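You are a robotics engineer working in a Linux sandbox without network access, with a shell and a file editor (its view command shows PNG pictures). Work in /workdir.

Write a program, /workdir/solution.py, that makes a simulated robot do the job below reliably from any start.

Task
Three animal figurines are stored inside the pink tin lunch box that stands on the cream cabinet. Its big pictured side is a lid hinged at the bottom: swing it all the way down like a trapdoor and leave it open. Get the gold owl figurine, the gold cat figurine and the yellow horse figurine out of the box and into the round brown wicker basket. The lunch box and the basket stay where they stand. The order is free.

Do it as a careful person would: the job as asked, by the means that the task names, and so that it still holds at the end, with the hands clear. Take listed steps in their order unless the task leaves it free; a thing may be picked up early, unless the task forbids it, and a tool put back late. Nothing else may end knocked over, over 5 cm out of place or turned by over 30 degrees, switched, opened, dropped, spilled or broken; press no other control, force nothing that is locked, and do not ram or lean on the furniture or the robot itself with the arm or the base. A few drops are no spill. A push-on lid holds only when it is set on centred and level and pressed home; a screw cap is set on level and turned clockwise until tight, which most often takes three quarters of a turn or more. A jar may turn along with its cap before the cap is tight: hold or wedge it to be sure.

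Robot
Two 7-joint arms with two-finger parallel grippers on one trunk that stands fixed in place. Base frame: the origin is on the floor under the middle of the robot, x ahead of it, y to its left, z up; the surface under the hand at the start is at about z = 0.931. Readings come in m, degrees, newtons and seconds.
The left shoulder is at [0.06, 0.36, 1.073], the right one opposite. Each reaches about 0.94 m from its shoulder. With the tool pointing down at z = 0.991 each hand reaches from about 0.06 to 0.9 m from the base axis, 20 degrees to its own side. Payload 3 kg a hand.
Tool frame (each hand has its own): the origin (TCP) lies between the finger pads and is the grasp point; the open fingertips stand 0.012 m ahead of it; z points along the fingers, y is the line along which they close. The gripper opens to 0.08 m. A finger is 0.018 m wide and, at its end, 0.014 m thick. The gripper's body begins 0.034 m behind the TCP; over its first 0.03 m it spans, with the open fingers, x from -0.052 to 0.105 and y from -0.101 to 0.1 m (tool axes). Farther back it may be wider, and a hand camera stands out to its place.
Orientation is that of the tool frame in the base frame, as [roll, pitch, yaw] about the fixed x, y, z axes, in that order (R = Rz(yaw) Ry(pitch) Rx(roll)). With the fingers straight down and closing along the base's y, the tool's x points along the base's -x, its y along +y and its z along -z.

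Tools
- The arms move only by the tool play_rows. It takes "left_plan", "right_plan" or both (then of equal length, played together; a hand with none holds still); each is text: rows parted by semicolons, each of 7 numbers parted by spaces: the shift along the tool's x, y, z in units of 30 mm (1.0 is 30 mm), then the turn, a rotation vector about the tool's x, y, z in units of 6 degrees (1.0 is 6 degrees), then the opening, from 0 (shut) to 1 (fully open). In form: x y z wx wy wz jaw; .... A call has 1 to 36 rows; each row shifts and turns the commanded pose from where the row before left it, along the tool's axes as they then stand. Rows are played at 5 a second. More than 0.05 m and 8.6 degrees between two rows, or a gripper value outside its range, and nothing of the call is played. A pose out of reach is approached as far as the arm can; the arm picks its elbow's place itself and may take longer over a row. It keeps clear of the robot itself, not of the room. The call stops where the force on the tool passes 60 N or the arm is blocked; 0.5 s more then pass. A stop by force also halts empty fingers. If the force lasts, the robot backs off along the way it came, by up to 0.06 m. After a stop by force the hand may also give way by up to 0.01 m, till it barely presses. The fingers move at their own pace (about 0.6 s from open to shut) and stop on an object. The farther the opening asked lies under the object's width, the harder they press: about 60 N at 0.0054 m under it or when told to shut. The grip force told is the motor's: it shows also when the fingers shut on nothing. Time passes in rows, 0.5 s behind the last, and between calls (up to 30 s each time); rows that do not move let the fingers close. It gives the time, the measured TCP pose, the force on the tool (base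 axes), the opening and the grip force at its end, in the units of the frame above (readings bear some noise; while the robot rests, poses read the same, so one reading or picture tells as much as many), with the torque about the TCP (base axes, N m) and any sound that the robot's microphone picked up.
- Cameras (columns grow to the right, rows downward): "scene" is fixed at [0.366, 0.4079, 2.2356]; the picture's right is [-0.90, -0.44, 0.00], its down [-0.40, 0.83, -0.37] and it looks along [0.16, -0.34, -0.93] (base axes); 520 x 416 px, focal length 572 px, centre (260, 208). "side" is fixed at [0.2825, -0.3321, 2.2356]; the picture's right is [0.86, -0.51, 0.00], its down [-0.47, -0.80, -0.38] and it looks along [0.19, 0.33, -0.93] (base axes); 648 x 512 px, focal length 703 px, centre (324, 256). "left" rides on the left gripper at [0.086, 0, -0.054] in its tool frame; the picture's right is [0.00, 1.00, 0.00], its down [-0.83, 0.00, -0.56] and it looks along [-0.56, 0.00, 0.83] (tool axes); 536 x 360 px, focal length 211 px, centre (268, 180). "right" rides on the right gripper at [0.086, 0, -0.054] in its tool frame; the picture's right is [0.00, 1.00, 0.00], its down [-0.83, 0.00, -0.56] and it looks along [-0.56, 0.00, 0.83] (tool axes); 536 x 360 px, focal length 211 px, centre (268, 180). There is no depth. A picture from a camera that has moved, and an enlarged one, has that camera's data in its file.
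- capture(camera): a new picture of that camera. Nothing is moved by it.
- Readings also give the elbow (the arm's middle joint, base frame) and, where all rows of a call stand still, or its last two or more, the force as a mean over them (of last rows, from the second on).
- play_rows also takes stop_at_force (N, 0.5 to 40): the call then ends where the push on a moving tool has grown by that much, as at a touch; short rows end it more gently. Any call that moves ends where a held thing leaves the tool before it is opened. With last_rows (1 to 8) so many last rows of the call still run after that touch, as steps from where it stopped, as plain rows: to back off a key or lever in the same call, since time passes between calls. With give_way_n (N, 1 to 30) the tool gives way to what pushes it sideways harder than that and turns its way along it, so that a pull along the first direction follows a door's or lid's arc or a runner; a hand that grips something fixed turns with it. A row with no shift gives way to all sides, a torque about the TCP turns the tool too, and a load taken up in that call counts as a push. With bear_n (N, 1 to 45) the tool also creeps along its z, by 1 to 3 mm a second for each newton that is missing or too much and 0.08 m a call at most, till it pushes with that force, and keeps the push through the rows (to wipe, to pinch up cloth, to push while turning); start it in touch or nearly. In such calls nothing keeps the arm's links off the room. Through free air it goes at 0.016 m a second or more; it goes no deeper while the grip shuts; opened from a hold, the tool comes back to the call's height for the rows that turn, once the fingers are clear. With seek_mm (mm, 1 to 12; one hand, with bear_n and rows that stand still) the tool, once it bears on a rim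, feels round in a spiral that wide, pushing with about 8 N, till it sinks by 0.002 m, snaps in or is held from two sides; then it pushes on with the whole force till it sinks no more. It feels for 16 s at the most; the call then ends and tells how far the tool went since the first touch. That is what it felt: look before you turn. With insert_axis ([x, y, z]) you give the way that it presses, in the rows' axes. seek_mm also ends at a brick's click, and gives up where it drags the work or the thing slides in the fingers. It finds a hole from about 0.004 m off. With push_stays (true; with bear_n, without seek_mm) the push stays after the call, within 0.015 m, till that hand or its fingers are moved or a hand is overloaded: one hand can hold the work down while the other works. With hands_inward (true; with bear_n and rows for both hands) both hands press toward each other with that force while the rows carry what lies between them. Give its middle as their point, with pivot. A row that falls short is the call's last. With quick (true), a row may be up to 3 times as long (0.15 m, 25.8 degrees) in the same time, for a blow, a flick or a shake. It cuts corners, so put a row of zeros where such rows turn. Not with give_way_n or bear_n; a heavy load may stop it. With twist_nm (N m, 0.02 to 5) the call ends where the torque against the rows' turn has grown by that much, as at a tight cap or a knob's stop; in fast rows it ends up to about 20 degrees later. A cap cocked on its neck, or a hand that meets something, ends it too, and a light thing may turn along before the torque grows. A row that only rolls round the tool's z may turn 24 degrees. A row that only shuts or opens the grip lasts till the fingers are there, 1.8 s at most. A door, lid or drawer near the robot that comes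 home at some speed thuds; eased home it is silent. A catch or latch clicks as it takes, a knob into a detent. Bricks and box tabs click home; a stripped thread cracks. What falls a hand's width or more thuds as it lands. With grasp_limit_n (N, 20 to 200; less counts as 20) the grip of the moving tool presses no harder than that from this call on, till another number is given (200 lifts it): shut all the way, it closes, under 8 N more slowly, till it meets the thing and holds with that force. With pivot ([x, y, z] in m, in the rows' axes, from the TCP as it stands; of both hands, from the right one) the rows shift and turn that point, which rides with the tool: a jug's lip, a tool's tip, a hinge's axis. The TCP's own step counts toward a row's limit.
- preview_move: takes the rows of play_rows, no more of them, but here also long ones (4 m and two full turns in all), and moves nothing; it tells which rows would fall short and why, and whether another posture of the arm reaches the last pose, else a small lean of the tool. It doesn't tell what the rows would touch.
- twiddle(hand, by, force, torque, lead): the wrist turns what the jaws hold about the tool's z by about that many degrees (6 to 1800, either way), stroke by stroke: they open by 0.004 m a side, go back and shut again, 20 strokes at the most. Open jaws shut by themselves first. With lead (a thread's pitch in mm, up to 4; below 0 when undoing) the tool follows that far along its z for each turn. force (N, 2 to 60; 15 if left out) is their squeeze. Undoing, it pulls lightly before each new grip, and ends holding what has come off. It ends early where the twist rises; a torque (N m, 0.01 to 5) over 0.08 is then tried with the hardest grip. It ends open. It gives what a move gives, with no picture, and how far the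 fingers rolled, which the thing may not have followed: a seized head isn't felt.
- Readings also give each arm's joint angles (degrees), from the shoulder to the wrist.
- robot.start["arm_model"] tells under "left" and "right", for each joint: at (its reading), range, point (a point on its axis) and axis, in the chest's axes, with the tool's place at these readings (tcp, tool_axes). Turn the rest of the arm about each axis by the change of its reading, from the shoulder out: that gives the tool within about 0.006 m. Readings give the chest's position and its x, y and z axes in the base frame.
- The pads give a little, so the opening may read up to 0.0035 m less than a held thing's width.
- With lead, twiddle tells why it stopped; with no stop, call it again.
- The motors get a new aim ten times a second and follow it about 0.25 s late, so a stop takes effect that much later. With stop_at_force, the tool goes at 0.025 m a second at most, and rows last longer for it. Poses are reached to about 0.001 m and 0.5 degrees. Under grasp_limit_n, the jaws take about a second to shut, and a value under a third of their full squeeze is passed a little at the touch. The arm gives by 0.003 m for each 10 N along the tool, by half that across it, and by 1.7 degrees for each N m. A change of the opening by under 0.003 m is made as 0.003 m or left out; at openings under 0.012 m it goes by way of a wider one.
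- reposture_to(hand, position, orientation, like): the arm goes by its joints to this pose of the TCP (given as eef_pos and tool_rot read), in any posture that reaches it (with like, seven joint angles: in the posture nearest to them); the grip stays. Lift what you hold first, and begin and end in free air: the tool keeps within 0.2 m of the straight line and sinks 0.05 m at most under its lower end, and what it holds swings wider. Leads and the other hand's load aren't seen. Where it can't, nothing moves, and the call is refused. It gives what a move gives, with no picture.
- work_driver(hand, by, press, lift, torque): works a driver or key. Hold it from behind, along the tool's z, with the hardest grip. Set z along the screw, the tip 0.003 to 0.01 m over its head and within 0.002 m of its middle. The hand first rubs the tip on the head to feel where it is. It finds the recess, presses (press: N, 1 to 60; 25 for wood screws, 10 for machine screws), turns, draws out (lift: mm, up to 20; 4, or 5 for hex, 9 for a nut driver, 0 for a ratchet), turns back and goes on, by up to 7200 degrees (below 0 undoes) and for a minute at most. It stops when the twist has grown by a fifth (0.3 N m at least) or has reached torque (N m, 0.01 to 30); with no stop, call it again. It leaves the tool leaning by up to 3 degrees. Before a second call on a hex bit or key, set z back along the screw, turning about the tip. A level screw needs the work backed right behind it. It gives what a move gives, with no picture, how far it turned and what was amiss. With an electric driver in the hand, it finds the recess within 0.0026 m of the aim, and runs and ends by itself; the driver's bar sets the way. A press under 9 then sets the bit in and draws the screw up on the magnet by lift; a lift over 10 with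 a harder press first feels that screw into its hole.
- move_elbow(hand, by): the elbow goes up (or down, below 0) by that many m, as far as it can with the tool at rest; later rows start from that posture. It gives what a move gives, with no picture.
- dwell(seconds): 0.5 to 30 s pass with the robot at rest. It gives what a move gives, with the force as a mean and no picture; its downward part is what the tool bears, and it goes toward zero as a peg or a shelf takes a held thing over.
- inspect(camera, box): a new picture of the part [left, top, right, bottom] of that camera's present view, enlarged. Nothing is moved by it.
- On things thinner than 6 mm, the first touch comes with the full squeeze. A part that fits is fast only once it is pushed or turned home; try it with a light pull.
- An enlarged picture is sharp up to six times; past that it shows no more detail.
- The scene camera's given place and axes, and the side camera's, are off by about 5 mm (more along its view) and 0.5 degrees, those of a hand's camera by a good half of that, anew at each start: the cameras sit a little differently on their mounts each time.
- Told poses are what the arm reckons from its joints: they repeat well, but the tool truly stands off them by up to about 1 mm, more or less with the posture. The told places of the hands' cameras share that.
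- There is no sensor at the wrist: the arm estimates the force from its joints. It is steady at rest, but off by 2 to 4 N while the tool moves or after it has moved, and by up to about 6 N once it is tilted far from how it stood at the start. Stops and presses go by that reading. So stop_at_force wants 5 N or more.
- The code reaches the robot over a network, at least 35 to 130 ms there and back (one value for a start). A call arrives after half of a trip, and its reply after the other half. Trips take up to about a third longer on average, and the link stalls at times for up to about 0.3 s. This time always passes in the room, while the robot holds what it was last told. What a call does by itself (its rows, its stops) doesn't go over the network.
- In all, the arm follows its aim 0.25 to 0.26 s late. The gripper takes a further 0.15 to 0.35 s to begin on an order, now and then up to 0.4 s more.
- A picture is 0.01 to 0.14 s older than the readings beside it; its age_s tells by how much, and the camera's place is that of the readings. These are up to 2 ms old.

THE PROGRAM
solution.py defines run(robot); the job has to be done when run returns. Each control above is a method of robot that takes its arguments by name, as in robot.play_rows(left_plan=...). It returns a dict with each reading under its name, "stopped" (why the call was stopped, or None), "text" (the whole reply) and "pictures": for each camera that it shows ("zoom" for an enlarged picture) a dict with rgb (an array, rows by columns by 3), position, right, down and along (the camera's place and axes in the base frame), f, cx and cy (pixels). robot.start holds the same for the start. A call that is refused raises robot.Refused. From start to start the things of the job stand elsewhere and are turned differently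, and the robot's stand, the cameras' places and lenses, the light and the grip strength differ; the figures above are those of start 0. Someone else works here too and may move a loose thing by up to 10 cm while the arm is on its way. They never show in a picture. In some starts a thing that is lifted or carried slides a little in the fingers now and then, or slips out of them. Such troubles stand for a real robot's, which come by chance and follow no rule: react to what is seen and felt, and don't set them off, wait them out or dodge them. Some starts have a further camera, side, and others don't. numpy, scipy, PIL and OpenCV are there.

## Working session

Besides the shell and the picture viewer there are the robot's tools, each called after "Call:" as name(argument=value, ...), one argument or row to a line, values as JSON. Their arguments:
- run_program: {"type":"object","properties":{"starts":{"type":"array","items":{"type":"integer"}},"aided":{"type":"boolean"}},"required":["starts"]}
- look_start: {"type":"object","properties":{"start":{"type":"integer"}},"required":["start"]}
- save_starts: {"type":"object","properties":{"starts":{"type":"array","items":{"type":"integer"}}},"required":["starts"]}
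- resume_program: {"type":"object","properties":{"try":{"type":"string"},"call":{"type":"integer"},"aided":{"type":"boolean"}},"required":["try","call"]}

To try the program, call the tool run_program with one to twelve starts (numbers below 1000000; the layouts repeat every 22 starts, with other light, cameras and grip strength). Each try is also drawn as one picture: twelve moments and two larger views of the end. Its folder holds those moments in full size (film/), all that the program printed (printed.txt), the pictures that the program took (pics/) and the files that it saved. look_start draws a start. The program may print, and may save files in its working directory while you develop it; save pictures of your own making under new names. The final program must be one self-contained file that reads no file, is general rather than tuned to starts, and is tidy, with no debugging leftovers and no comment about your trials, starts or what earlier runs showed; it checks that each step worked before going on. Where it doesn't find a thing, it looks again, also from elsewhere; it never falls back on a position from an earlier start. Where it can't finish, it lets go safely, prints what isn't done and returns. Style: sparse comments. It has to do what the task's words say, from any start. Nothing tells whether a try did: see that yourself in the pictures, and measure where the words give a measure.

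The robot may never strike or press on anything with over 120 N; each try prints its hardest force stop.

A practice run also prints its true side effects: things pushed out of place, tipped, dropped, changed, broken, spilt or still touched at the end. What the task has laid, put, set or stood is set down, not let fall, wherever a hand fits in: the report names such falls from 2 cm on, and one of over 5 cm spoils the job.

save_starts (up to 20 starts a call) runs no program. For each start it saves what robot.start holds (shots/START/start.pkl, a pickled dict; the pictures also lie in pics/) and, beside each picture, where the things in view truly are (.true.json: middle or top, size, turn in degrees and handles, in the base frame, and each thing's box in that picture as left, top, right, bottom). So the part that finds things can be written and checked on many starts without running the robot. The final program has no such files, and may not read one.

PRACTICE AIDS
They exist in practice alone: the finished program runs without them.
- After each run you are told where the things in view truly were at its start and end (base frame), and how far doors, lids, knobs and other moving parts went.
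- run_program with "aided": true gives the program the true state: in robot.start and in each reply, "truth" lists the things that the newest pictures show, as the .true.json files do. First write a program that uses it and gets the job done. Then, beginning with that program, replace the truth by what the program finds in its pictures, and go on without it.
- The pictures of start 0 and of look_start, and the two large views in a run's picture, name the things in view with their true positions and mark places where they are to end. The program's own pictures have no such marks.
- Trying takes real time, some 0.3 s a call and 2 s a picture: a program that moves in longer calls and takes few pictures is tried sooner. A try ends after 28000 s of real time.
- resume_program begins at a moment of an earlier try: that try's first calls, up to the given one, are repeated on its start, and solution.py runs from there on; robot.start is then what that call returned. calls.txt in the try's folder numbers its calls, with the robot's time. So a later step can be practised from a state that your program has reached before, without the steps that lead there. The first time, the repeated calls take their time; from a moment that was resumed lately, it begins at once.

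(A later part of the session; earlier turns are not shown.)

```bash
cd /workdir && cat dev/p3_room.py dev/p4_rig.py
```

```text
# ---------------------------------------------------------------- the things of the job

@dataclass
class Grip:
    point: tuple
    width: float
    across: tuple = None  # closing direction; None for a round part
    cost: float = 0.0


@dataclass
class Shape:
    """A figurine at nominal size: a round foot and ellipsoids (middle, half axes, pitch); it faces +x."""
    foot_radius: float
    foot_height: float
    parts: list
    grips: list

    def __post_init__(self):
        half = self.foot_height / 2
        rim = heading(np.arange(0, 360, 30.0)) * (self.foot_radius - half) + half * UP
        balls = [np.column_stack([rim, np.full(len(rim), half)])]
        for middle, size, pitch in self.parts:
            longest, radius = np.argmax(size), np.sort(size)[1]
            reach = turn(EY, pitch)[:, longest] * (size[longest] - radius) * 0.8
            count = 1 if size[longest] < 1.2 * radius else 2 if size[longest] < 2.5 * radius else 3
            balls.append(row_of_balls(middle - reach * (count > 1), middle + reach, radius, count))
        self.balls = np.vstack(balls)
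        self.middles = np.array([middle for middle, _, _ in self.parts])
        self.stretches = np.array([turn(EY, pitch) * size for _, size, pitch in self.parts])
        self.shrinks = np.linalg.inv(self.stretches)
        counts = [int(4 + 550 * size.sum()) for _, size, _ in self.parts]
        self.owners = np.repeat(np.arange(len(counts)), counts)
        self.circles = np.vstack([ring_strokes(0, 1, count) for count in counts])
        self.skin, self.normals = self.surface()

    def surface(self):
        """Points spread over the surface, and the normals there; ears and eyes give no hold and have none."""
        points, normals = [], []
        for (middle, size, _), stretch, shrink in zip(self.parts, self.stretches, self.shrinks):
            height = np.linspace(-1, 1, int(1.7e5 * size.sum() ** 2))[:, None]
            globe = heading(137.5 * np.arange(len(height))) * np.sqrt(1 - height ** 2) + height * UP
            points.append(middle + globe @ stretch.T)
            normals.append(unit(globe @ shrink) * (size.max() > 0.008))
        outward = heading(np.arange(0, 360, 8.0))
        for height, inset in product((0, self.foot_height), (0, 0.001, 0.004, 0.007)):
            points.append(outward * (self.foot_radius - inset) + height * UP)
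            normals.append(np.tile(UP if height else -UP, (len(outward), 1)) if inset else outward)
        return np.vstack(points), np.vstack(normals)

    def outline(self, eye):
        """Strokes round each part and round the foot, and which of them lie on the silhouette."""
        eyes = np.einsum("pij,pj->pi", self.shrinks, eye - self.middles)
        near = 1 / norm(eyes)[:, None] ** 2
        side = unit(np.cross(eyes, (0.1, 0.2, 1))) * np.sqrt(np.maximum(1 - near, 0.01))
        centres, firsts, seconds = np.einsum("pij,kpj->kpi", self.stretches,
                                             [eyes * near, side, np.cross(unit(eyes), side)])[:, self.owners, None]
        body = (self.middles[self.owners, None] + centres
                + self.circles[..., :1] * firsts + self.circles[..., 1:2] * seconds)
        rings = [ring_strokes(self.foot_height * UP, self.foot_radius, 32),
                 ring_strokes(0, self.foot_radius, 32)[:, ::-1]]
        strokes = np.vstack([body, *rings])
        rays = unit((strokes[:, 0] - eye) @ np.swapaxes(self.shrinks, 1, 2))
        covered = (norm(eyes)[:, None] ** 2 - np.einsum("pni,pi->pn", rays, eyes) ** 2 < 0.98).any(0)
        wall = rings[1][:, 1] @ eye > self.foot_radius ** 2
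        rims = np.concatenate([wall != (eye[2] > self.foot_height), wall != (eye[2] < 0)])
        flipped = len(body) + np.flatnonzero(np.tile(wall, 2))
        strokes[flipped] = strokes[flipped, ::-1]
        return strokes, np.append(np.ones(len(body), bool), rims) & ~covered


def parts(*rows):
    """Ellipsoids given in mm; one on the left side stands for a pair."""
    return [(np.array([x, side, z]) / 1000, np.array(size) / 1000, pitch)
            for (x, y, z), size, pitch in rows for side in sorted({y, -abs(y)})]


SHAPES = {
    "horse": Shape(0.0207, 0.006,
                   parts(((0.5, 0, 41.5), (23.5, 8.7, 9), 0), ((16.5, 0, 58), (9, 5, 16), 28),
                         ((31, 0, 70), (13, 4.5, 6), 21), ((21, 3.5, 78), (1.8, 1.4, 4), 0),
                         ((16.3, 5.4, 23), (2.7, 3, 17), 0), ((-15, 5.4, 23), (2.7, 3, 17), 0),
                         ((-22, 0, 36.5), (2.6, 2, 11), 0), ((0, 0, 47.5), (6, 8.7, 4.3), 0)),
                   [Grip((0.021, 0, 0.063), 0.011, EY), Grip((0.005, 0, 0.043), 0.017, EY),
                    Grip((0, 0, 0.042), 0.048, EX, 2)]),
    "cat": Shape(0.0232, 0.0075,
                 parts(((-2, 0, 31.7), (18.7, 17.3, 26), 0), ((5.6, 0, 67.5), (13.5, 14.5, 13), 0),
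                       ((5, 9, 83), (3, 3.3, 7.7), 0), ((15.7, 7, 21), (4.4, 3.7, 14.4), 0),
                       ((-17.5, -13, 30), (2.7, 2.5, 20), 0)),
                 [Grip((0.0035, 0, 0.0665), 0.029), Grip((-0.002, 0, 0.033), 0.035)]),
    "owl": Shape(0.0203, 0.0075,
                 parts(((0, 0, 32), (17, 18.7, 25.4), 0), ((1.3, 0, 63.5), (14.8, 16.7, 14), 0),
                       ((0.6, 12.5, 78), (2.3, 2.5, 6.5), 0), ((14, 8, 65), (2.7, 5.7, 6.3), 0)),
                 [Grip((0.0013, 0, 0.0635), 0.0335), Grip((0, 0, 0.032), 0.037)]),
}


@dataclass
class Figure:
    name: str
    frame: np.ndarray
    scale: float = 1.0

    @property
    def shape(self):
        return SHAPES[self.name]

    @property
    def middle(self):
        return self.frame[:3, 3] + 0.036 * self.scale * self.frame[:3, 2]

    @property
    def upright(self):
        return self.frame[2, 2] > 0.95

    def balls(self):
        balls = self.shape.balls * self.scale
        return np.column_stack([to_world(self.frame, balls[:, :3]), balls[:, 3]])

    def shifted(self, by):
        return Figure(self.name, shifted(self.frame, by), self.scale)

    def changed(self, by):
        axes = turn(by[3:6], 1) @ self.frame[:3, :3]
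        place = self.middle + by[:3] - 0.036 * self.scale * axes[:, 2]
        return Figure(self.name, pose(place, axes), self.scale + by[6])

    def outline(self, eye):
        strokes, shown = self.shape.outline(to_local(self.frame, eye) / self.scale)
        return to_world(self.frame, strokes * self.scale), shown


@dataclass
class Box:
    """Its frame lies in the middle of the hinge, x into the box, z up. Sizes are nominal, times scale."""
    frame: np.ndarray
    scale: float
    angle: float
    HALF, FRONT, BACK, TOP, LID, WALL, HINGE = 0.1065, 0.0032, 0.0873, 0.1706, 0.1706, 0.0013, 0.005

    def up_lid(self, angle):
        return self.frame[:3, :3] @ turn(EY, -angle) @ UP

    def lid_frame(self):
        return self.frame @ pose(np.zeros(3), turn(EY, -self.angle))

    def point(self, *local):
        return self.frame[:3, 3] + self.frame[:3, :3] @ local

    def inland(self, points):
        """How far the points lie inside the ground plan of the box and its open lid."""
        x, y, _ = np.moveaxis(to_local(self.frame, points) / self.scale, -1, 0)
        return np.minimum.reduce([x + self.LID, self.BACK - x, self.HALF - np.abs(y)])

    def holds(self, figure):
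        return self.inland(figure.middle) > 0 and to_local(self.frame, figure.middle)[0] > -0.025

    def distance(self, points):
        local = to_local(self.frame, points) / self.scale
        low, high = np.array([(self.FRONT, -self.HALF, -self.HINGE), (self.BACK, self.HALF, self.TOP)])
        hollow = block_distance(local, low + (-1, 0.002, 0.002), high - 0.002)
        walls = np.maximum(block_distance(local, low, high), -hollow)
        walls = np.where(hollow < 0, np.hypot(hollow, np.maximum(self.FRONT - local[..., 0], 0)), walls)
        handle = block_distance(local, (0.04, -0.048, self.TOP), (0.05, 0.048, self.TOP + 0.029))
        return np.minimum(walls, handle) * self.scale

    def lid_distance(self, points):
        local = to_local(self.lid_frame(), points) / self.scale
        return block_distance(local, (-0.002, -self.HALF, 0), (0.002, self.HALF, self.LID)) * self.scale

    def changed(self, by):
        frame = pose(self.frame[:3, 3] + by[:3], turn(UP, by[3]) @ self.frame[:3, :3])
        return Box(frame, self.scale + by[4], self.angle + by[5])

    def outline(self, eye):
        """Strokes along the edges, and which of them can show from the eye."""
        body, facing = block_strokes((self.FRONT, -self.HALF, -self.HINGE), (self.BACK, self.HALF, self.TOP),
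                                     to_local(self.frame, eye) / self.scale, (7, 14, 12))
        near_rim = (body[:, 0, 0] == self.FRONT) & (facing == 2)
        body[near_rim] = np.clip(body[near_rim], (0, self.WALL - self.HALF, -1),
                                 (1, self.HALF - self.WALL, self.TOP - self.WALL))
        shown = (facing > 0) & (body[:, 0, 2] > 0)
        lid, facing = block_strokes((-self.WALL, -self.HALF, 0), (self.WALL, self.HALF, self.LID),
                                    to_local(self.lid_frame(), eye) / self.scale, (0, 14, 12))
        return (np.vstack([to_world(self.frame, body * self.scale), to_world(self.lid_frame(), lid * self.scale)]),
                np.append(shown, (facing == 1) & (lid[:, 0, 2] > 0)))


@dataclass
class Basket:
    foot: np.ndarray
    radius: float
    height: float
    TAPER, FLOOR, WALL = 0.81, 0.005, 0.004

    def holds(self, figure):
        offset = figure.middle - self.foot
        return norm(offset[:2]) < 0.8 * self.radius and offset[2] < self.height

    def distance(self, points):
        local = points - self.foot
        flat = np.stack([norm(local[..., :2]), local[..., 2]], -1)
        half = self.WALL / 2
        base = np.array([self.TAPER * self.radius - half, 0])
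        wall = np.array([self.radius - half, self.height - half]) - base
        share = np.clip((flat - base) @ wall / (wall @ wall), 0, 1)
        return norm(flat - base - share[..., None] * wall) - half

    def changed(self, by):
        return Basket(self.foot + (*by[:2], 0), self.radius + by[2], self.height + by[3])

    def outline(self, eye):
        """The outer edge of the far rim, the inner edge of the near one, and the wall's outline."""
        top, away = self.foot + self.height * UP, eye - self.foot
        level = self.radius * (self.TAPER + (1 - self.TAPER) * away[2] / self.height)
        grazing = np.degrees(np.arccos(min(level / norm(away[:2]), 1)))
        bearing = np.degrees(np.arctan2(away[1], away[0]))
        rings = [ring_strokes(top, self.radius, 48), ring_strokes(top, self.radius - self.WALL, 48),
                 ring_strokes(self.foot, self.TAPER * self.radius, 48)]
        near = np.abs((np.arange(48) * 7.5 - bearing + 180) % 360 - 180) < grazing
        sides = [line_strokes(self.foot + self.TAPER * self.radius * side, top + self.radius * side, 6)
                 for side in heading(bearing + np.array([-grazing, grazing]))]
        return np.vstack(rings + sides), np.concatenate([~near, near, near, np.full(12, grazing > 25)])


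@dataclass
class Room:
    """What the arms have to keep clear of. The shelf fills x > 0, y > 0 of its frame."""
    table: float
    box: Box = None
    basket: Basket = None
    shelf: np.ndarray = None
    figures: dict = field(default_factory=dict)
    top: np.ndarray = None  # a frame on the cabinet's top
    edges: tuple = None  # its front, back and right edge in that frame
    with_lid: bool = True

    def without(self, name):
        return replace(self, figures={key: figure for key, figure in self.figures.items() if key != name})

    def with_thing(self, thing):
        if isinstance(thing, Figure):
            return self.without(thing.name)
        return replace(self, box=thing) if isinstance(thing, Box) else replace(self, basket=None)

    def move_box(self, box):
        """Figurines go along with a clear shift; a slight one is taken as a better measurement."""
        for name, figure in self.figures.items():
            if self.box.inland(figure.middle) > 0 and norm(box.frame[:3, 3] - self.box.frame[:3, 3]) > 0.012:
                self.figures[name] = replace(figure, frame=box.frame @ np.linalg.inv(self.box.frame) @ figure.frame)
        self.box, self.table = box, box.frame[2, 3] - Box.HINGE

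    def move_basket(self, basket):
        for name, figure in self.figures.items():
            if self.basket.holds(figure):
                self.figures[name] = figure.shifted(basket.foot - self.basket.foot)
        self.basket = basket

    def shelf_distance(self, points):
        if self.shelf is None:
            return np.full(points.shape[:-1], np.inf)
        return block_distance(to_local(self.shelf, points), (0, 0, -3), (3, 3, 3))

    def distance(self, points, floors=True):
        flat = points.reshape(-1, 3)
        gap = self.shelf_distance(flat)
        if floors:
            gap = np.minimum(gap, flat[:, 2] - self.table)
        things = [(f.middle, 0.15, lambda p, balls=f.balls(): balls_distance(p, balls)) for f in self.figures.values()]
        if self.box:
            things.append((self.box.frame[:3, 3], 0.36, self.box.distance))
            if self.with_lid and floors:
                things.append((self.box.frame[:3, 3], 0.34, self.box.lid_distance))
        if self.basket:
            things.append((self.basket.foot, 0.26, self.basket.distance))
        for middle, reach, distance in things:
            near = norm(flat - middle) < reach
            gap[near] = np.minimum(gap[near], distance(flat[near]))
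        return gap.reshape(points.shape[:-1])

    def level(self, points):
        """Height of what a thing at each of the points would rest on."""
        x = to_local(self.box.frame, points)[..., 0]
        on_tin = np.where(x > 0, 0.002, Box.HINGE + 0.001 - x * np.cos(np.radians(self.box.angle)))
        in_basket = norm((points - self.basket.foot)[..., :2]) < self.basket.radius
        return self.table + np.where(in_basket, Basket.FLOOR, on_tin * (self.box.inland(points) > 0))

    def inland(self, points):
        """How far the points lie inside the edges of the cabinet's top, or of the open lid."""
        x, y, _ = np.moveaxis(to_local(self.top, points), -1, 0)
        front, back, right = self.edges
        return np.maximum(np.minimum.reduce([x - front, back - x, y - right]), self.box.inland(points))

    def shows(self, eye, points):
        """Which of the points aren't hidden from the eye."""
        way, gone, free = unit(eye - points), np.full(len(points), 0.005), np.ones(len(points), bool)
        things = replace(self, table=-1.0, shelf=None)
        for _ in range(24):
            gap = things.distance(points + np.minimum(gone, norm(eye - points))[:, None] * way)
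            free &= gap > 0.0004
            gone += np.maximum(gap, 0.0025)
        return free

    def clearance(self, tools, balls, floors=True):
        return (self.distance(to_world(tools, balls[:, :3]), floors) - balls[:, 3]).min(-1)


# ---------------------------------------------------------------- moving the arms

class Rig:
    """The robot's controls, with moves that are checked against the room first."""

    def __init__(self, robot):
        self.robot = robot
        self.state = dict(robot.start)
        self.arms = {hand: Arm(hand, robot.start) for hand in HANDS}
        self.opening = {hand: FULL_OPEN for hand in HANDS}
        self.random = np.random.default_rng(2)

    def call(self, control, **arguments):
        try:
            reply = getattr(self.robot, control)(**arguments)
        except self.robot.Refused as why:
            raise Trouble(f"{control} was refused: {why}") from None
        self.state.update(reply)
        return reply

    def tool(self, hand):
        axes = Rotation.from_euler("xyz", self.state[hand + "_tool_rot"], degrees=True).as_matrix()
        return pose(self.state[hand + "_eef_pos"], axes)

    def joints(self, hand):
        return np.array(self.state[hand + "_joint angles"])

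    def width(self, hand):
        return self.state[hand + "_gripper_width"]

    def short_of(self, hand, goal):
        return norm(goal[:3, 3] - self.tool(hand)[:3, 3])

    def play(self, hand, rows, **options):
        """Returns why the rows were stopped, or None."""
        for first in range(0, len(rows), 36):
            plan = "; ".join(" ".join(f"{value:.5f}" for value in row) for row in rows[first:first + 36])
            stopped = self.call("play_rows", **{hand + "_plan": plan}, **options)["stopped"]
            if stopped:
                return stopped
        return None

    def follow(self, hand, goals, speed=0.12, openings=None, **options):
        """Straight lines through the goals. Returns why the move was stopped, or None."""
        here, rows = self.tool(hand), []
        for index, goal in enumerate(goals):
            if openings is not None:
                self.opening[hand] = openings[index]
            count = max(norm(goal[:3, 3] - here[:3, 3]) / (speed / 5), norm(twist(here, goal)) / 6, 1)
            for step in between(here, goal, int(np.ceil(count))):
                rows.append([*to_local(here, step[:3, 3]) / 0.03, *twist(here, step) / 6,
                             self.opening[hand] / FULL_OPEN])
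                here = step
        return self.play(hand, rows, **options)

    def move(self, hand, goals, **options):
        stopped = self.follow(hand, goals, **options)
        if stopped or self.short_of(hand, goals[-1]) > 0.008:
            raise Trouble(stopped or "the hand didn't get where it should")

    def set_opening(self, hand, opening, **options):
        self.opening[hand] = min(opening, FULL_OPEN)
        self.play(hand, [[0] * 6 + [self.opening[hand] / FULL_OPEN]] * 3, **options)

    def settle(self):
        self.call("dwell", seconds=0.6)

    def balls_before(self, camera):
        """The parts of the robot that may stand in the camera's way."""
        balls = []
        for hand, arm in self.arms.items():
            if hand == camera:
                fingers = finger_balls(self.width(hand))
                balls.append(np.column_stack([to_world(self.tool(hand), fingers[:, :3]), fingers[:, 3] + 0.005]))
            else:
                balls.append(np.column_stack([arm.centres(self.joints(hand)[None])[0], arm.radii + 0.004]))
        return np.vstack(balls)

    def clearance(self, room, hand, q, with_hand=True, other=None):
        """Least gap of the arm in each posture to the room, the two arm stands and the other arm."""
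        arm, idle = self.arms[hand], HANDS[hand == "left"]
        centres = arm.centres(q)
        gaps = room.distance(centres)
        if not with_hand:
            gaps[:, -len(HAND_OUTLINE):] = 1
        other = self.joints(idle) if other is None else other
        body = [np.column_stack([self.arms[idle].centres(other[None])[0], self.arms[idle].radii + 0.02])[::2]]
        body += [row_of_balls(a.shoulder - 0.2 * UP, a.shoulder, 0.11, 3) for a in self.arms.values()]
        gaps[:, 6:] = np.minimum(gaps[:, 6:], balls_distance(centres[:, 6:], np.vstack(body)))
        return (gaps - arm.radii).min(1)

    def track(self, room, hand, q, paths):
        """Follows each path from its posture. Returns the first and last postures and a cost (inf: no way)."""
        arm = self.arms[hand]
        q, first, cost = q.copy(), None, np.zeros(len(q))
        for index in range(paths.shape[1]):
            alive = np.flatnonzero(np.isfinite(cost))
            if not len(alive):
                break
            moved, arrived = arm.solve(q[alive], paths[alive, index], 5 if index else 14)
            gap = self.clearance(room, hand, moved, with_hand=False, other=PARKED)
            smooth = (np.abs(moved - q[alive]).max(1) < 40) | (index == 0)
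            here = arm.strain(moved) + 4 * np.maximum(1 - gap / 0.06, 0) ** 2
            cost[alive] = np.where(arrived & smooth & (gap > 0.012), np.maximum(cost[alive], here), np.inf)
            q[alive] = moved
            first = q.copy() if index == 0 else first
        return first, q, cost

    def best_postures(self, room, hand, paths, tries=12):
        """For each path, the best posture to begin it in, the posture at its end, and the cost."""
        arm = self.arms[hand]
        first, last, cost = np.zeros((len(paths), 7)), np.zeros((len(paths), 7)), np.full(len(paths), np.inf)
        near = np.flatnonzero(arm.within_reach(paths).all(1))
        if len(near):
            guesses = arm.guesses(paths[near, 0], tries)
            guesses[:, 0] = self.joints(hand)
            starts, ends, costs = self.track(room, hand, guesses.reshape(-1, 7), np.repeat(paths[near], tries, 0))
            costs += 0.003 * norm(starts - self.joints(hand))
            best = costs.reshape(-1, tries).argmin(1) + tries * np.arange(len(near))
            first[near], last[near], cost[near] = starts[best], ends[best], costs[best]
        return first, last, cost

    def choose(self, room, paths, costs, hands=HANDS):
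        """The best of the paths, as its index, the hand for it and the posture to begin it in."""
        paths, offers = np.array(paths), []
        for hand in hands:
            first, _, cost = self.best_postures(room, hand, paths)
            index = np.argmin(cost + costs)
            offers.append(((cost + costs)[index], index, hand, first[index]))
        cost, index, hand, q = min(offers, key=SCORE)
        if not np.isfinite(cost):
            raise Trouble("no clear posture reaches there")
        return index, hand, q

    def route(self, room, hand, goal):
        """Postures to pass on a clear way to the goal."""
        start = self.joints(hand)
        ends = self.clearance(room, hand, np.array([start, goal]))

        def clear(a, b, margin):
            a, b = np.broadcast_arrays(a, b)
            share = np.linspace(0, 1, int(np.abs(b - a).max() / 6) + 3)[:, None, None]
            q = (a + share * (b - a)).reshape(-1, 7)
            wanted = np.minimum(ends[0] + 0.0004 * norm(q - start), ends[1] + 0.0004 * norm(q - goal)) - 0.006
            return (self.clearance(room, hand, q) > np.minimum(wanted, margin)).reshape(len(share), -1).all(0)

        arm = self.arms[hand]
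        for margin, scatter in product((0.045, 0.03, 0.022), (12, 20, 35)):
            if clear(start[None], goal[None], margin)[0]:
                return [goal]
            vias = start + self.random.uniform(0, 1, (100, 1)) * (goal - start)
            vias = np.clip(vias + self.random.normal(0, scatter, vias.shape), arm.low + 10, arm.high - 10)
            vias = vias[(self.clearance(room, hand, vias) > margin + 0.005) & (vias[:, 3] > 45)]
            if not len(vias):
                continue
            pairs = list(product(vias[clear(start, vias, margin)], vias[clear(goal, vias, margin)]))
            pairs.sort(key=lambda pair: norm(pair[0] - start) + norm(pair[1] - pair[0]) + norm(goal - pair[1]))
            for a, b in pairs[:60]:
                if clear(a[None], b[None], margin)[0]:
                    return [a, goal] if (a == b).all() else [a, b, goal]
        raise Trouble("no clear way for the arm")

    def pass_through(self, hand, via):
        """Goes to a posture, in legs short enough to keep to the checked way. Tells whether it got there."""
        arm, start = self.arms[hand], self.joints(hand)
        for q in np.linspace(start, via, int(np.ceil((np.abs(via - start).max() - 1) / 45)) + 1)[1:]:
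            tool = arm.tool_at(q)
            angles = Rotation.from_matrix(tool[:3, :3]).as_euler("xyz", degrees=True)
            try:
                stopped = self.call("reposture_to", hand=hand, position=tool[:3, 3].tolist(),
                                    orientation=angles.tolist(), like=q.tolist())["stopped"]
            except Trouble:
                self.move(hand, arm.tool_at(np.linspace(self.joints(hand), q, 9)[1:6]))
                return False
            if stopped:
                raise Trouble(stopped)
            if norm(np.subtract(*arm.centres(np.array([self.joints(hand), q])))).max() > 0.06:
                return False
        return True

    def travel(self, room, hand, goal):
        for _ in range(5):
            if all(self.pass_through(hand, via) for via in self.route(room, hand, goal)):
                return
        raise Trouble("the arm didn't take up its posture")

    def parked(self, hand):
        return np.abs(self.joints(hand) - PARKED).max() < 10

    def park(self, room, hand):
        if not self.parked(hand):
            self.travel(room, hand, PARKED)

    def bring(self, room, hand, q):
        self.park(room, HANDS[hand == "left"])
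        self.travel(room, hand, q)
```

```bash
cd /workdir && cat dev/p6_sight.py; cat dev/harness.py; cat dev/ed.py
```

```text
# ---------------------------------------------------------------- pictures

CAMERAS = ("scene", "side", *HANDS)
MERIT = attrgetter("merit")
WIDE, NARROW = (0.025, 0.018, 0.012, 0.008), (0.008, 0.005, 0.003, 0.002)
MEDIUM = (0.012, *NARROW)
TO_TONES = np.array([[1 / 3, 1 / 3, 1 / 3], [1, -1, 0], [0, -1, 1]], np.float32).T


def ramp(value, no, yes):
    """Runs from -1 at no to 1 at yes."""
    return np.clip(2 * (value - no) / (yes - no) - 1, -1, 1)


def sample(image, pixels):
    spots = np.clip(pixels, -99, 9999).astype(np.float32).reshape(len(pixels), -1, 2)
    return cv2.remap(image, spots, None, cv2.INTER_LINEAR).reshape(pixels.shape[:-1] + image.shape[2:])


def lattice(frame, xs, ys):
    return to_world(frame, np.stack(np.meshgrid(xs, ys, 0.0, indexing="ij"), -1)[:, :, 0])


def camera_frame(picture):
    return aim(picture["position"], np.array(picture["along"]), np.array(picture["right"]))


class View:
    """A picture as tones: the logarithms of brightness, red over green and blue over green."""

    def __init__(self, camera, picture, robot_balls):
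        self.index = CAMERAS.index(camera)
        self.told = camera_frame(picture)
        self.frame = self.told
        self.focal, self.centre = picture["f"], np.array([picture["cx"], picture["cy"]]) - 0.5
        rgb = cv2.GaussianBlur(np.asarray(picture["rgb"], np.float32), (0, 0), 0.8)
        self.glare = (rgb.max(-1) > 250).astype(np.float32)
        self.tones, self.plain = np.log(rgb + 12) @ TO_TONES, (rgb + 12) @ TO_TONES
        away = robot_balls[:, :3] - self.eye
        cover = np.sqrt(np.maximum(norm(away) ** 2 - robot_balls[:, 3] ** 2, 0))
        free = (self.rays(4) @ away.T < cover).all(-1)
        self.free = cv2.resize(free.astype(np.float32), rgb.shape[1::-1], interpolation=cv2.INTER_NEAREST)

    @property
    def eye(self):
        return self.frame[:3, 3]

    def corrected(self, offset):
        return self.told @ pose(offset[:3], turn(offset[3:], 1))

    def rays(self, step):
        rows, columns = self.tones.shape[:2]
        pixels = np.stack(np.meshgrid(np.arange(0, columns, step), np.arange(0, rows, step)), -1) + (step - 1) / 2
        flat = (pixels - self.centre) / self.focal
        return unit(np.dstack([flat, np.ones(flat.shape[:2])])) @ self.frame[:3, :3].T

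    def project(self, points, frame=None):
        local = to_local(self.frame if frame is None else frame, points)
        return self.centre + self.focal * local[..., :2] / np.maximum(local[..., 2:], 1e-4)

    def pixels_per_metre(self, points):
        return self.focal / np.maximum(to_local(self.frame, points)[..., 2], 0.02)

    def commonest_tone(self, points):
        """The commonest of the brighter tones at the points; None if few of them are in sight."""
        pixels = self.project(points.reshape(-1, 3))
        tones = sample(self.tones, pixels)[sample(self.free * (1 - self.glare), pixels) > 0.99]
        if len(tones) < 40:
            return None
        tones = tones[tones[:, 0] > np.percentile(tones[:, 0], 95) - 0.4]
        tones = tones[::1 + len(tones) // 400]
        alike = norm((tones[:, None] - tones) / (0.25, 0.03, 0.03)) < 1
        return tones[alike[alike.sum(1).argmax()]].mean(0)

    def find_edges(self, strokes, span):
        """Looks across each stroke for an edge. Gives the normals, the distances in pixels, and which had one."""
        ends = self.project(strokes)
        along = unit(ends[:, 1] - ends[:, 0])
        normals = along[:, ::-1] * (1, -1)
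        reach = np.maximum(span * self.pixels_per_metre(strokes[:, 0]), 3)[:, None]
        share = np.linspace(-1, 1, 49)
        spots = (ends[:, None, :1] + (reach * share)[..., None, None] * normals[:, None, None]
                 + np.linspace(-3, 3, 4)[:, None] * along[:, None, None])
        step = (np.maximum(reach / 24, 1) * normals)[:, None, None]
        ahead, behind = sample(self.plain, spots + step).mean(2), sample(self.plain, spots - step).mean(2)
        contrast = norm((ahead - behind) * (1, 2, 2)) / ahead[..., :1].mean(1).clip(12)
        peaks = (contrast == ndimage.maximum_filter1d(contrast, 3, axis=1)) & (np.abs(share) < 1) & (contrast > 0.05)
        merit = peaks * contrast / (contrast + 0.2) * np.exp(-share ** 2)
        return normals, reach[:, 0] * share[merit.argmax(1)], peaks.any(1)


def visible_strokes(thing, view, room):
    strokes, shown = thing.outline(view.eye)
    pixels = view.project(strokes[:, 0])
    inside = (pixels > 4).all(1) & (pixels < np.array(view.free.shape[::-1]) - 5).all(1)
    shown = np.flatnonzero(shown & inside & (sample(view.free, pixels) > 0.99))
    return shown[room.shows(view.eye, strokes[shown, 0])]


def in_sight(figure, views, room):
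    others = room.without(figure.name)
    return all(len(visible_strokes(figure, view, others)) > 0.4 * figure.outline(view.eye)[1].sum() for view in views)


@dataclass
class Fit:
    """A thing with its covariance. If the cameras' offsets are found with it, they follow it in the covariance."""
    thing: object
    covariance: np.ndarray
    offsets: np.ndarray = None
    share: float = 0.0  # of the visible outline that met an edge
    count: int = 0

    @property
    def merit(self):
        return self.share * self.count / (self.count + 20)


def edge_equations(prior, change, view, room, span):
    """For each visible stroke: how it moves with the unknowns, its distance to an edge, its scale, if it has one."""
    def slopes(places):
        return ((np.array(places) - view.project(strokes[:, 0])) * normals).sum(-1).T / 1e-5

    own = len(change) - (0 if prior.offsets is None else prior.offsets.size)
    slot = slice(own + 6 * view.index, own + 6 * view.index + 6)
    if prior.offsets is not None:
        view.frame = view.corrected(prior.offsets[view.index] + change[slot])
    thing = prior.thing.changed(change[:own])
    shown = visible_strokes(thing, view, room.with_thing(thing))
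    jacobian = np.zeros((len(shown), len(change)))
    if not len(shown):
        return jacobian, [], [], np.zeros(0, bool)
    strokes = thing.outline(view.eye)[0][shown]
    normals, distances, found = view.find_edges(strokes, span)
    jacobian[:, :own] = slopes([view.project(prior.thing.changed(change[:own] + step).outline(view.eye)[0][shown, 0])
                                for step in 1e-5 * np.eye(own)])
    if prior.offsets is not None:
        offset = prior.offsets[view.index] + change[slot]
        jacobian[:, slot] = slopes([view.project(strokes[:, 0], view.corrected(offset + step))
                                    for step in 1e-5 * np.eye(6)])
    return jacobian, distances, view.pixels_per_metre(strokes[:, 0]), found


def fit_edges(prior, views, room, spans, change=None):
    """Draws the outline onto the edges in the views: an iterated Kalman update with a narrowing search."""
    change = np.zeros(len(prior.covariance)) if change is None else change
    for span in spans:
        columns = zip(*(edge_equations(prior, change, view, room, span) for view in views))
        jacobian, distances, scales, found = map(np.concatenate, columns)
        if len(found) < 15:
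            return replace(prior, share=0.0, count=0)
        targets = distances + jacobian @ change
        for width in (0.8, 0.5, 0.3, 0.25):
            misses = targets - jacobian @ change
            weights = found * (1 + (misses / (width * np.maximum(span * scales, 3))) ** 2) ** -2
            weights /= 1 + ((0.001 + 0.1 * span) * scales) ** 2
            information = np.linalg.inv(prior.covariance) + jacobian.T * weights @ jacobian
            change = np.linalg.solve(information, jacobian.T * weights @ targets)
    offsets = None if prior.offsets is None else prior.offsets + change[-prior.offsets.size:].reshape(-1, 6)
    share = (found & (np.abs(misses) < 0.7 + 0.0005 * scales)).mean()
    return Fit(prior.thing.changed(change), np.linalg.inv(information), offsets, share, len(found))


def best_fit(prior, views, room, spans, tries, enough=0.85):
    """Fits from several first guesses, till one is good."""
    draws = np.random.default_rng(3).multivariate_normal(np.zeros(len(prior.covariance)), prior.covariance, tries - 1)
    best = fit_edges(prior, views, room, spans)
    for change in 0.7 * draws:
        if best.share > enough or not best.count:
            break
        best = max(best, fit_edges(prior, views, room, spans, change), key=MERIT)
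    return best


def refit(thing, play, views, room):
    """Fits a thing where it was, or near by if that is clearly better."""
    fit = fit_edges(Fit(thing, play / 100), views, room, NARROW[2:]) if views else Fit(thing, play)
    if fit.count > 25 and fit.share < 0.88:
        moved = best_fit(Fit(thing, play), views, room, NARROW, 8, 0.9)
        if moved.share > fit.share + 0.08 and moved.count > 0.8 * fit.count:
            return moved
    return fit


def spread(*sigmas):
    return np.diag(np.hstack(sigmas) ** 2)


def pink(view):
    light, red, blue = cv2.split(view.tones)
    return np.minimum(ramp(0.5 * red + blue + 0.12 * np.minimum(light, 0), 0.02, 0.1),
                      ramp(light + red, -0.9, -0.5))


def brown(view):
    light, red, blue = cv2.split(view.tones)
    return np.minimum.reduce([ramp(light, -0.45, -0.75), ramp(red, -0.05, 0.08), ramp(red + blue, 0.65, 0.45)])


def votes(views, maps, points):
    """What the views' maps say of the points, summed; a view that doesn't show a point says nothing."""
    return sum(sample(shade * view.free, view.project(points)) for view, shade in zip(views, maps))


def summits(scores, count):
    tops = np.flatnonzero(scores == ndimage.maximum_filter(scores, 7))
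    return zip(*np.unravel_index(tops[np.argsort(-scores.flat[tops])[:count]], scores.shape))


def guess_box(views, room):
    """The place where a block of the box's size looks pink from all sides."""
    floor = lattice(pose(room.table * UP), np.arange(0.2, 1.2, 0.01), np.arange(-0.8, 0.8, 0.01))
    maps = [pink(view) for view in views]
    column = sum(votes(views, maps, floor + height * UP) for height in (0.01, 0.05, 0.13, 0.17))
    patch = lattice(np.eye(4), *[np.arange(-14, 15) * 0.01] * 2)
    yaws = np.arange(-70, 71, 5)
    depth = (Box.BACK + 0.01) / 2
    stamps = [1 + ramp(block_distance(patch @ turn(UP, yaw), (-depth, -Box.HALF, -1), (depth, Box.HALF, 1)),
                       0.005, -0.005) for yaw in yaws]
    scores = np.array([cv2.filter2D(column, -1, stamp / stamp.sum()) for stamp in stamps])
    if room.box:
        scores[:, norm(floor - room.box.point(depth, 0, 0)) > 0.16] = -99
    k, i, j = next(summits(scores, 1))
    frame = pose(floor[i, j] + Box.HINGE * UP - depth * heading(yaws[k]), turn(UP, yaws[k]))
    return replace(room.box, frame=frame) if room.box else Box(frame, 1.0, 8)


def guess_baskets(views, room):
    """Places on the top where a tub of the basket's size looks brown from all sides, and what is round it doesn't."""
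    floor = lattice(pose(room.table * UP), np.arange(0.1, 1.2, 0.01), np.arange(-0.9, 0.9, 0.01))
    maps = [brown(view) for view in views]
    column = sum(votes(views, maps, floor + height * UP) for height in (0.04, 0.07, 0.095))
    radius = norm(lattice(np.eye(4), *[np.arange(-12, 13) * 0.01] * 2))
    inner, outer = radius < 0.075, (radius > 0.085) & (radius < 0.125)
    scores = cv2.filter2D(column, -1, inner / inner.sum() - 0.8 * outer / outer.sum())
    scores[(room.inland(floor) < 0) | (room.shelf_distance(floor) < 0.04) | (room.box.distance(floor) < 0.04)] = -99
    return [Basket(floor[i, j], 0.081, 0.097) for i, j in summits(scores, 3)]


def find_shelf(views, frame):
    """The near corner of the dark shelf beside the box, as a frame that is square with the box's."""
    floor = lattice(frame, np.arange(-0.6, 0.2, 0.005), np.arange(0.08, 0.55, 0.005))
    seen = np.array([votes([view], [ramp(view.tones @ (1, -3, 0), -0.6, -1)], floor) for view in views])
    dark = np.where(seen.min(0) < 0, seen.min(0), seen.max(0))
    stamp = np.zeros((41, 41))
    stamp[14:, 14:] = -1 / (27 ** 2 - 21 ** 2)
    stamp[20:, 20:] = 1 / 21 ** 2
    scores = cv2.filter2D(dark, -1, stamp, borderType=cv2.BORDER_CONSTANT)
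    spot = next(summits(scores, 1))
    return pose(floor[spot], frame[:3, :3]) @ pose((-0.012, -0.006, 0)) if scores[spot] > 1 else None


def find_top(views, frame):
    """The front, back and right edges of the cabinet's top, in the box's frame."""
    steps = np.arange(-0.9, 0.6, 0.005)
    floor, profiles = lattice(frame, steps, steps), np.zeros((3, len(steps)))
    for view in views:
        pixels = view.project(floor)
        tones, free = sample(view.tones, pixels), (sample(view.free, pixels) > 0.99) & (steps < 0.2)
        cream = free & (norm(tones / (0.5, 0.1, 0.1)) < 1)
        for profile, (axis, way) in zip(profiles, ((0, -1), (0, 1), (1, -1))):
            step = np.minimum(norm((np.roll(tones, -2 * way, axis) - tones) * (1, 3, 3)), 0.15) ** 2
            inside = cream & np.roll(cream, 4 * way, axis)
            profile += (step * inside * np.roll(free, -2 * way, axis)).sum(1 - axis)
    beyond = [steps < -0.1, steps > Box.BACK - 0.01, steps < -0.2]
    return tuple(steps[np.argmax(profiles * beyond, 1)])


def clues(view, name, room, place):
    """Per pixel: how much it looks like the figurine, and the direction of the edge there (as a doubled angle)."""
    size = view.free.shape[::-1]
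    per_mm = view.pixels_per_metre(place) / 1000
    shrink = min(1.3 / per_mm, 1)
    tones = cv2.resize(view.tones, None, fx=shrink, fy=shrink, interpolation=cv2.INTER_AREA)
    per_mm *= shrink
    down, across = np.gradient(tones * np.float32((1, 1.5, 1.5)), axis=(0, 1))
    strength = (across ** 2 + down ** 2).sum(-1)
    edges = np.dstack([(across ** 2 - down ** 2).sum(-1), 2 * (across * down).sum(-1)]) / (strength[..., None] + 0.003)
    light, red, blue = cv2.split(tones)
    yellow = ramp(blue, -0.25, -0.5)
    green = np.minimum(ramp(red, 0, -0.1), ramp(light, -0.5, -0.8))
    if name == "owl":
        busy = np.uint8(np.clip(np.sqrt(strength) * per_mm * 2000, 0, 255))
        look = np.minimum(ramp(cv2.medianBlur(busy, 2 * int(3 + 4 * per_mm) + 1) / 2000, 0.025, 0.06), -yellow)
    else:
        look = yellow if name == "cat" else np.maximum(yellow, green)
    maps = cv2.resize(np.dstack([look, cv2.GaussianBlur(edges, (0, 0), per_mm)]).astype(np.float32), size)
    free = view.free.copy()
    for other in room.without(name).figures.values():
        for ball in other.balls():
            radius = (ball[3] + 0.001) * view.pixels_per_metre(ball[:3])
            cv2.circle(free, view.project(ball[:3]).clip(-9999, 9999).astype(int), int(radius), 0, -1)
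    return maps * free[..., None]


def likeness(figure, views, maps, shifts, room=None):
    """How well the figurine, at each of the shifts, agrees with the views."""
    total, count = np.zeros(len(shifts)), 0
    for view, seen in zip(views, maps):
        strokes, shown = figure.outline(view.eye)
        strokes = strokes[visible_strokes(figure, view, room) if room else shown]
        if len(strokes) < 20:
            continue
        ends = view.project(strokes)
        x, y = unit(ends[:, 1] - ends[:, 0]).T
        outward = np.column_stack([-y, x]) * np.maximum(0.0025 * view.pixels_per_metre(figure.middle), 2)
        pixels = view.project(strokes[:, 0] + shifts[:, None])
        on, inside, outside = (sample(seen, pixels + way * outward) for way in (0, -1, 1.5))
        core = sample(seen, view.project(figure.balls()[12:, :3] + shifts[:, None]))[..., 0].mean(1)
        total += (on[..., 1] * (y * y - x * x) - on[..., 2] * 2 * x * y
                  + 0.2 * (inside[..., 0] - outside[..., 0]) + 0.15 * core[:, None]).sum(1)
        count += len(strokes)
    return total / (count + 15)


def stances(name, scale, upright):
    """The figurine standing or lying in all directions, on the level 0 and with its middle over the origin."""
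    def laid(axes):
        figure = Figure(name, pose(np.zeros(3), axes), scale)
        balls = figure.balls()
        return figure.shifted((*-figure.middle[:2], (balls[:, 3] - balls[:, 2]).max()))

    def lying(roll):
        return min((laid(turn(EY, tilt) @ turn(UP, roll)) for tilt in range(70, 115, 3)), key=lambda f: f.middle[2])

    rolls = (75, 115, -75, -115) if name == "horse" else (0, 90, 180, 270)
    return [laid(turn(UP, yaw) @ figure.frame[:3, :3])
            for figure in ([laid(np.eye(3))] if upright else map(lying, rolls)) for yaw in range(0, 360, 15)]


def best_shift(figure, views, maps, step):
    shifts = lattice(np.eye(4), *[np.arange(-6, 7) * step] * 2).reshape(-1, 3)
    scores = likeness(figure, views, maps, shifts)
    return scores.max(), figure.shifted(shifts[scores.argmax()])


def refine_figure(figure, views, maps, room, play=0.006):
    """Fits the figurine to the edges near by. Returns its likeness and the figurine."""
    loose = 1 if figure.upright else 4
    covariance = spread(play, play, 0.0007 * loose, loose, loose, 15, 0.012)
    covariance[3:6, 3:6] += 200 * np.outer(figure.frame[:3, 2], figure.frame[:3, 2])
    figure = fit_edges(Fit(figure, covariance), views, room, (0.004, 0.003, 0.003, 0.002)).thing
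    return likeness(figure, views, maps, np.zeros((1, 3)), room.without(figure.name))[0], figure


def find_figure(name, scale, views, room, around, radius):
    """Searches the surfaces round a place. Returns the best likeness and the figurine that has it."""
    maps = [clues(view, name, room, around) for view in views]
    floor = lattice(pose(around), *[np.arange(-radius, radius, 0.005)] * 2)
    floor[..., 2] = room.level(floor)
    others, middles, guesses = room.without(name), floor + 0.025 * UP, []
    taken = (others.distance(middles, floors=False) < 0.007) | (room.inland(floor) < -0.01)
    shown = [others.shows(view.eye, middles.reshape(-1, 3)).reshape(taken.shape) for view in views]
    for upright, heights in ((True, (0.005, 0.025, 0.042, 0.06)), (False, (0.01, 0.02, 0.03))):
        heat = sum(np.maximum(sample(seen[..., 0], view.project(floor + z * UP)), -0.4) * mask
                   for view, seen, mask in zip(views, maps, shown) for z in heights)
        heat = cv2.GaussianBlur(heat, (0, 0), 1.5)
        found = [best_shift(figure.shifted(floor[spot]), views, maps, 0.0035)
                 for spot, figure in product(summits(np.where(taken, -99, heat), 4), stances(name, scale, upright))]
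        found = [best_shift(figure, views, maps, 0.002) for _, figure in sorted(found, key=SCORE)[-12:]]
        guesses += sorted(found, key=SCORE)[-3:]
    return max((refine_figure(figure, views, maps, room) for _, figure in guesses), key=SCORE)



# ======== DEV HARNESS
import pickle,time,builtins,traceback,functools
_log=open("log.txt","w")
def log(*a): builtins.print(*a,file=_log,flush=True)
np.set_printoptions(precision=4, suppress=True, linewidth=200)
T={}; DATA=[]; JOB=[]; LABEL=['']; EVENTS=[]
def absorb(rep):
    for t in rep.get('truth',[]):
        if 'figurine' in t['name'] and t['size'][2]>0.1: continue
        T[t['name']]=t
def _call(s,control,_old=Rig.call,**kw):
    try: rep=_old(s,control,**kw)
    except Trouble as e: log('   !!',e); EVENTS.append('refused'); raise
    absorb(rep); s.ncalls=getattr(s,'ncalls',0)+1
    if control in('play_rows','reposture_to'):
        h=kw.get('hand') or ('left' if 'left_plan' in kw else 'right')
        log('     #%d'%s.ncalls,control[:4],h[0],rep['clock'],rep[h+'_eef_pos'],'F',rep[h+'_ft_force'],'w',rep[h+'_gripper_width'],'q',s.joints(h).round().astype(int),
              'dq %d'%np.abs(s.joints(h)-kw['like']).max() if 'like' in kw else '',JOB and 'gap %.3f'%s.clearance(JOB[0].room,h,s.joints(h)[None],False)[0],(rep['stopped'] or '')[:75])
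    return rep
Rig.call=_call
def _look(s,camera,target=None,radius=None,_old=Watch.look):
    v=_old(s,camera,target,radius); rig=s.rig; p=dict(rig.state['pictures']['zoom']); p['rgb']=cv2.imencode('.png',p['rgb'])[1]
    DATA.append(dict(label=LABEL[-1],cam=camera,pic=p,truth=dict(T),tools={h:rig.tool(h) for h in HANDS},q={h:rig.joints(h) for h in HANDS},w={h:rig.width(h) for h in HANDS},
        offset=s.offsets[v.index].copy(),white=s.whites[v.index],room=dump_room(s.room)))
    log('     pic',len(DATA)-1,camera,'zoom' if radius else ''); return v
Watch.look=_look
def dump_room(r): return dict(table=r.table,box=r.box and (r.box.frame,r.box.scale,r.box.angle),basket=r.basket and (r.basket.foot,r.basket.radius,r.basket.height),shelf=r.shelf,top=r.top,edges=r.edges,figures={n:(f.frame,f.scale) for n,f in r.figures.items()})
def fig_err(f):
    t=T.get(f.name+' figurine')
    if not t: return '%s at %s up %.2f'%(f.name,f.middle.round(3),f.frame[2,2])
    if t['tilt']>10 or not f.upright: return '%s lying? est %s up %.2f true %s tilt %s'%(f.name,f.middle.round(3),f.frame[2,2],t['centre'],t['tilt'])
    g=true_fig(f.name,t); head=lambda f:to_world(f.frame,f.scale*np.array([f.shape.grips[0].point]))[0]
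    return '%s err %s %.0fdeg'%(f.name,((head(f)-head(g))*1000).round(1),norm(twist(f.frame,g.frame)))
def errs():
    r=JOB[0].room; out=[]
    if r.box and 'lunch box lid' in T:
        t=true_box(T); b=r.box; out.append('box err %s true %s'%(np.r_[to_local(t.frame,b.frame[:3,3])*1000,twist(t.frame,b.frame)[2],(b.scale-t.scale)*100,b.angle-t.angle].round(1),t.frame[:2,3]))
    elif r.box: out.append('box %s %.1f'%(r.box.frame[:3,3].round(4),r.box.angle))
    if r.basket and 'wicker basket' in T:
        t=T['wicker basket']; k=r.basket; out.append('basket err %s true %s'%((np.r_[k.foot[:2]-t['centre'][:2],k.foot[2]-t['foot_top_z'][0],k.radius-t['size'][0]/2,k.height-t['size'][2]]*1000).round(1),t['centre'][:2]))
    elif r.basket: out.append('basket %s'%r.basket.foot.round(4))
    return ' '.join(out)
def trace(owner,name,after=None,before=lambda *a:''):
    old=globals()[name] if owner is None else getattr(owner,name)
    def new(*a,**k):
        t0=time.process_time(); LABEL.append(name+' '+str(before(*a)))
        try: r=old(*a,**k)
        except Trouble as e:
            log(LABEL[-1],'TROUBLE',e)
            if not hasattr(e,'seen'): e.seen=1; EVENTS.append(f'#{JOB[0].rig.ncalls} {LABEL[-1]}: {str(e)[:70]}')
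            raise
        finally: lab=LABEL.pop()
        log(lab,'%.1fs'%(time.process_time()-t0),after(r,*a) if after else ''); return r
    if owner is None: globals()[name]=new
    else: setattr(owner,name,new)
def tr(t,*a): return t and 'hand %s lean %.0f w %.4f open %.4f fall %.3f cost %.1f %s goal %s'%(t.hand,np.degrees(np.arccos(-t.grasp[2,2])),t.width,t.opening,t.fall,t.cost,'BASKET' if t.basket else 'LID',t.goal[:3,3].round(3))
trace(None,'best_fit',lambda r,*a:'%s share %.2f n %d'%(type(r.thing).__name__,r.share,r.count))
trace(None,'plan_transfer',tr); trace(None,'plan_onward',tr); trace(None,'plan_lid',lambda r,*a:r[:2]); trace(None,'plan_views',lambda r,*a:r[0])
trace(None,'find_figure',lambda r,*a:'%.2f %s'%(r[0],fig_err(r[1])))
trace(Watch,'compare',lambda r,*a:'%.2f %s | prior %s'%(r[0],fig_err(r[1]),fig_err(a[1])))
trace(Watch,'take_box',lambda r,*a:'%.2f '%r.share+errs())
trace(None,'refit',lambda r,*a:'%s share %.2f n %d views %d'%(type(r.thing).__name__,r.share,r.count,len(a[2])))
for n in('find_basket','check_basket','survey'): trace(Watch,n,lambda r,*a:errs())
trace(Watch,'find_furniture',lambda r,s,*a:(s.room.shelf is not None and to_local(s.room.top,s.room.shelf[:3,3]).round(3),np.round(s.room.edges,3)))
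trace(Watch,'examine',lambda r,*a:r,lambda s,p,r:(p.round(3),r)); trace(Job,'open_lid')
for n in('line_up','grip','carry','let_go','confirm','advance'): trace(Job,n,None,lambda s,n,*a:n)
def _init(s,robot,_old=Job.__init__): _old(s,robot); JOB.append(s)
Job.__init__=_init
def run(robot,_old=run):
    absorb(robot.start)
    try: _old(robot)
    except BaseException: log(traceback.format_exc()); raise
    finally:
        pickle.dump(DATA,open('data.pkl','wb')); builtins.print('events:',EVENTS,'cpu %.0f'%time.process_time())
def sub(f,a,b):
    import glob
    f=glob.glob(f'/workdir/dev/{f}*.py')[0]
    s=open(f).read(); assert s.count(a)==1,(f,s.count(a),a); open(f,'w').write(s.replace(a,b))
def block(f,a,b,new):
    import glob
    f=glob.glob(f'/workdir/dev/{f}*.py')[0]
    s=open(f).read(); i=s.index(a); j=s.index(b,i+1) if b else len(s); open(f,'w').write(s[:i]+new+s[j:])
```

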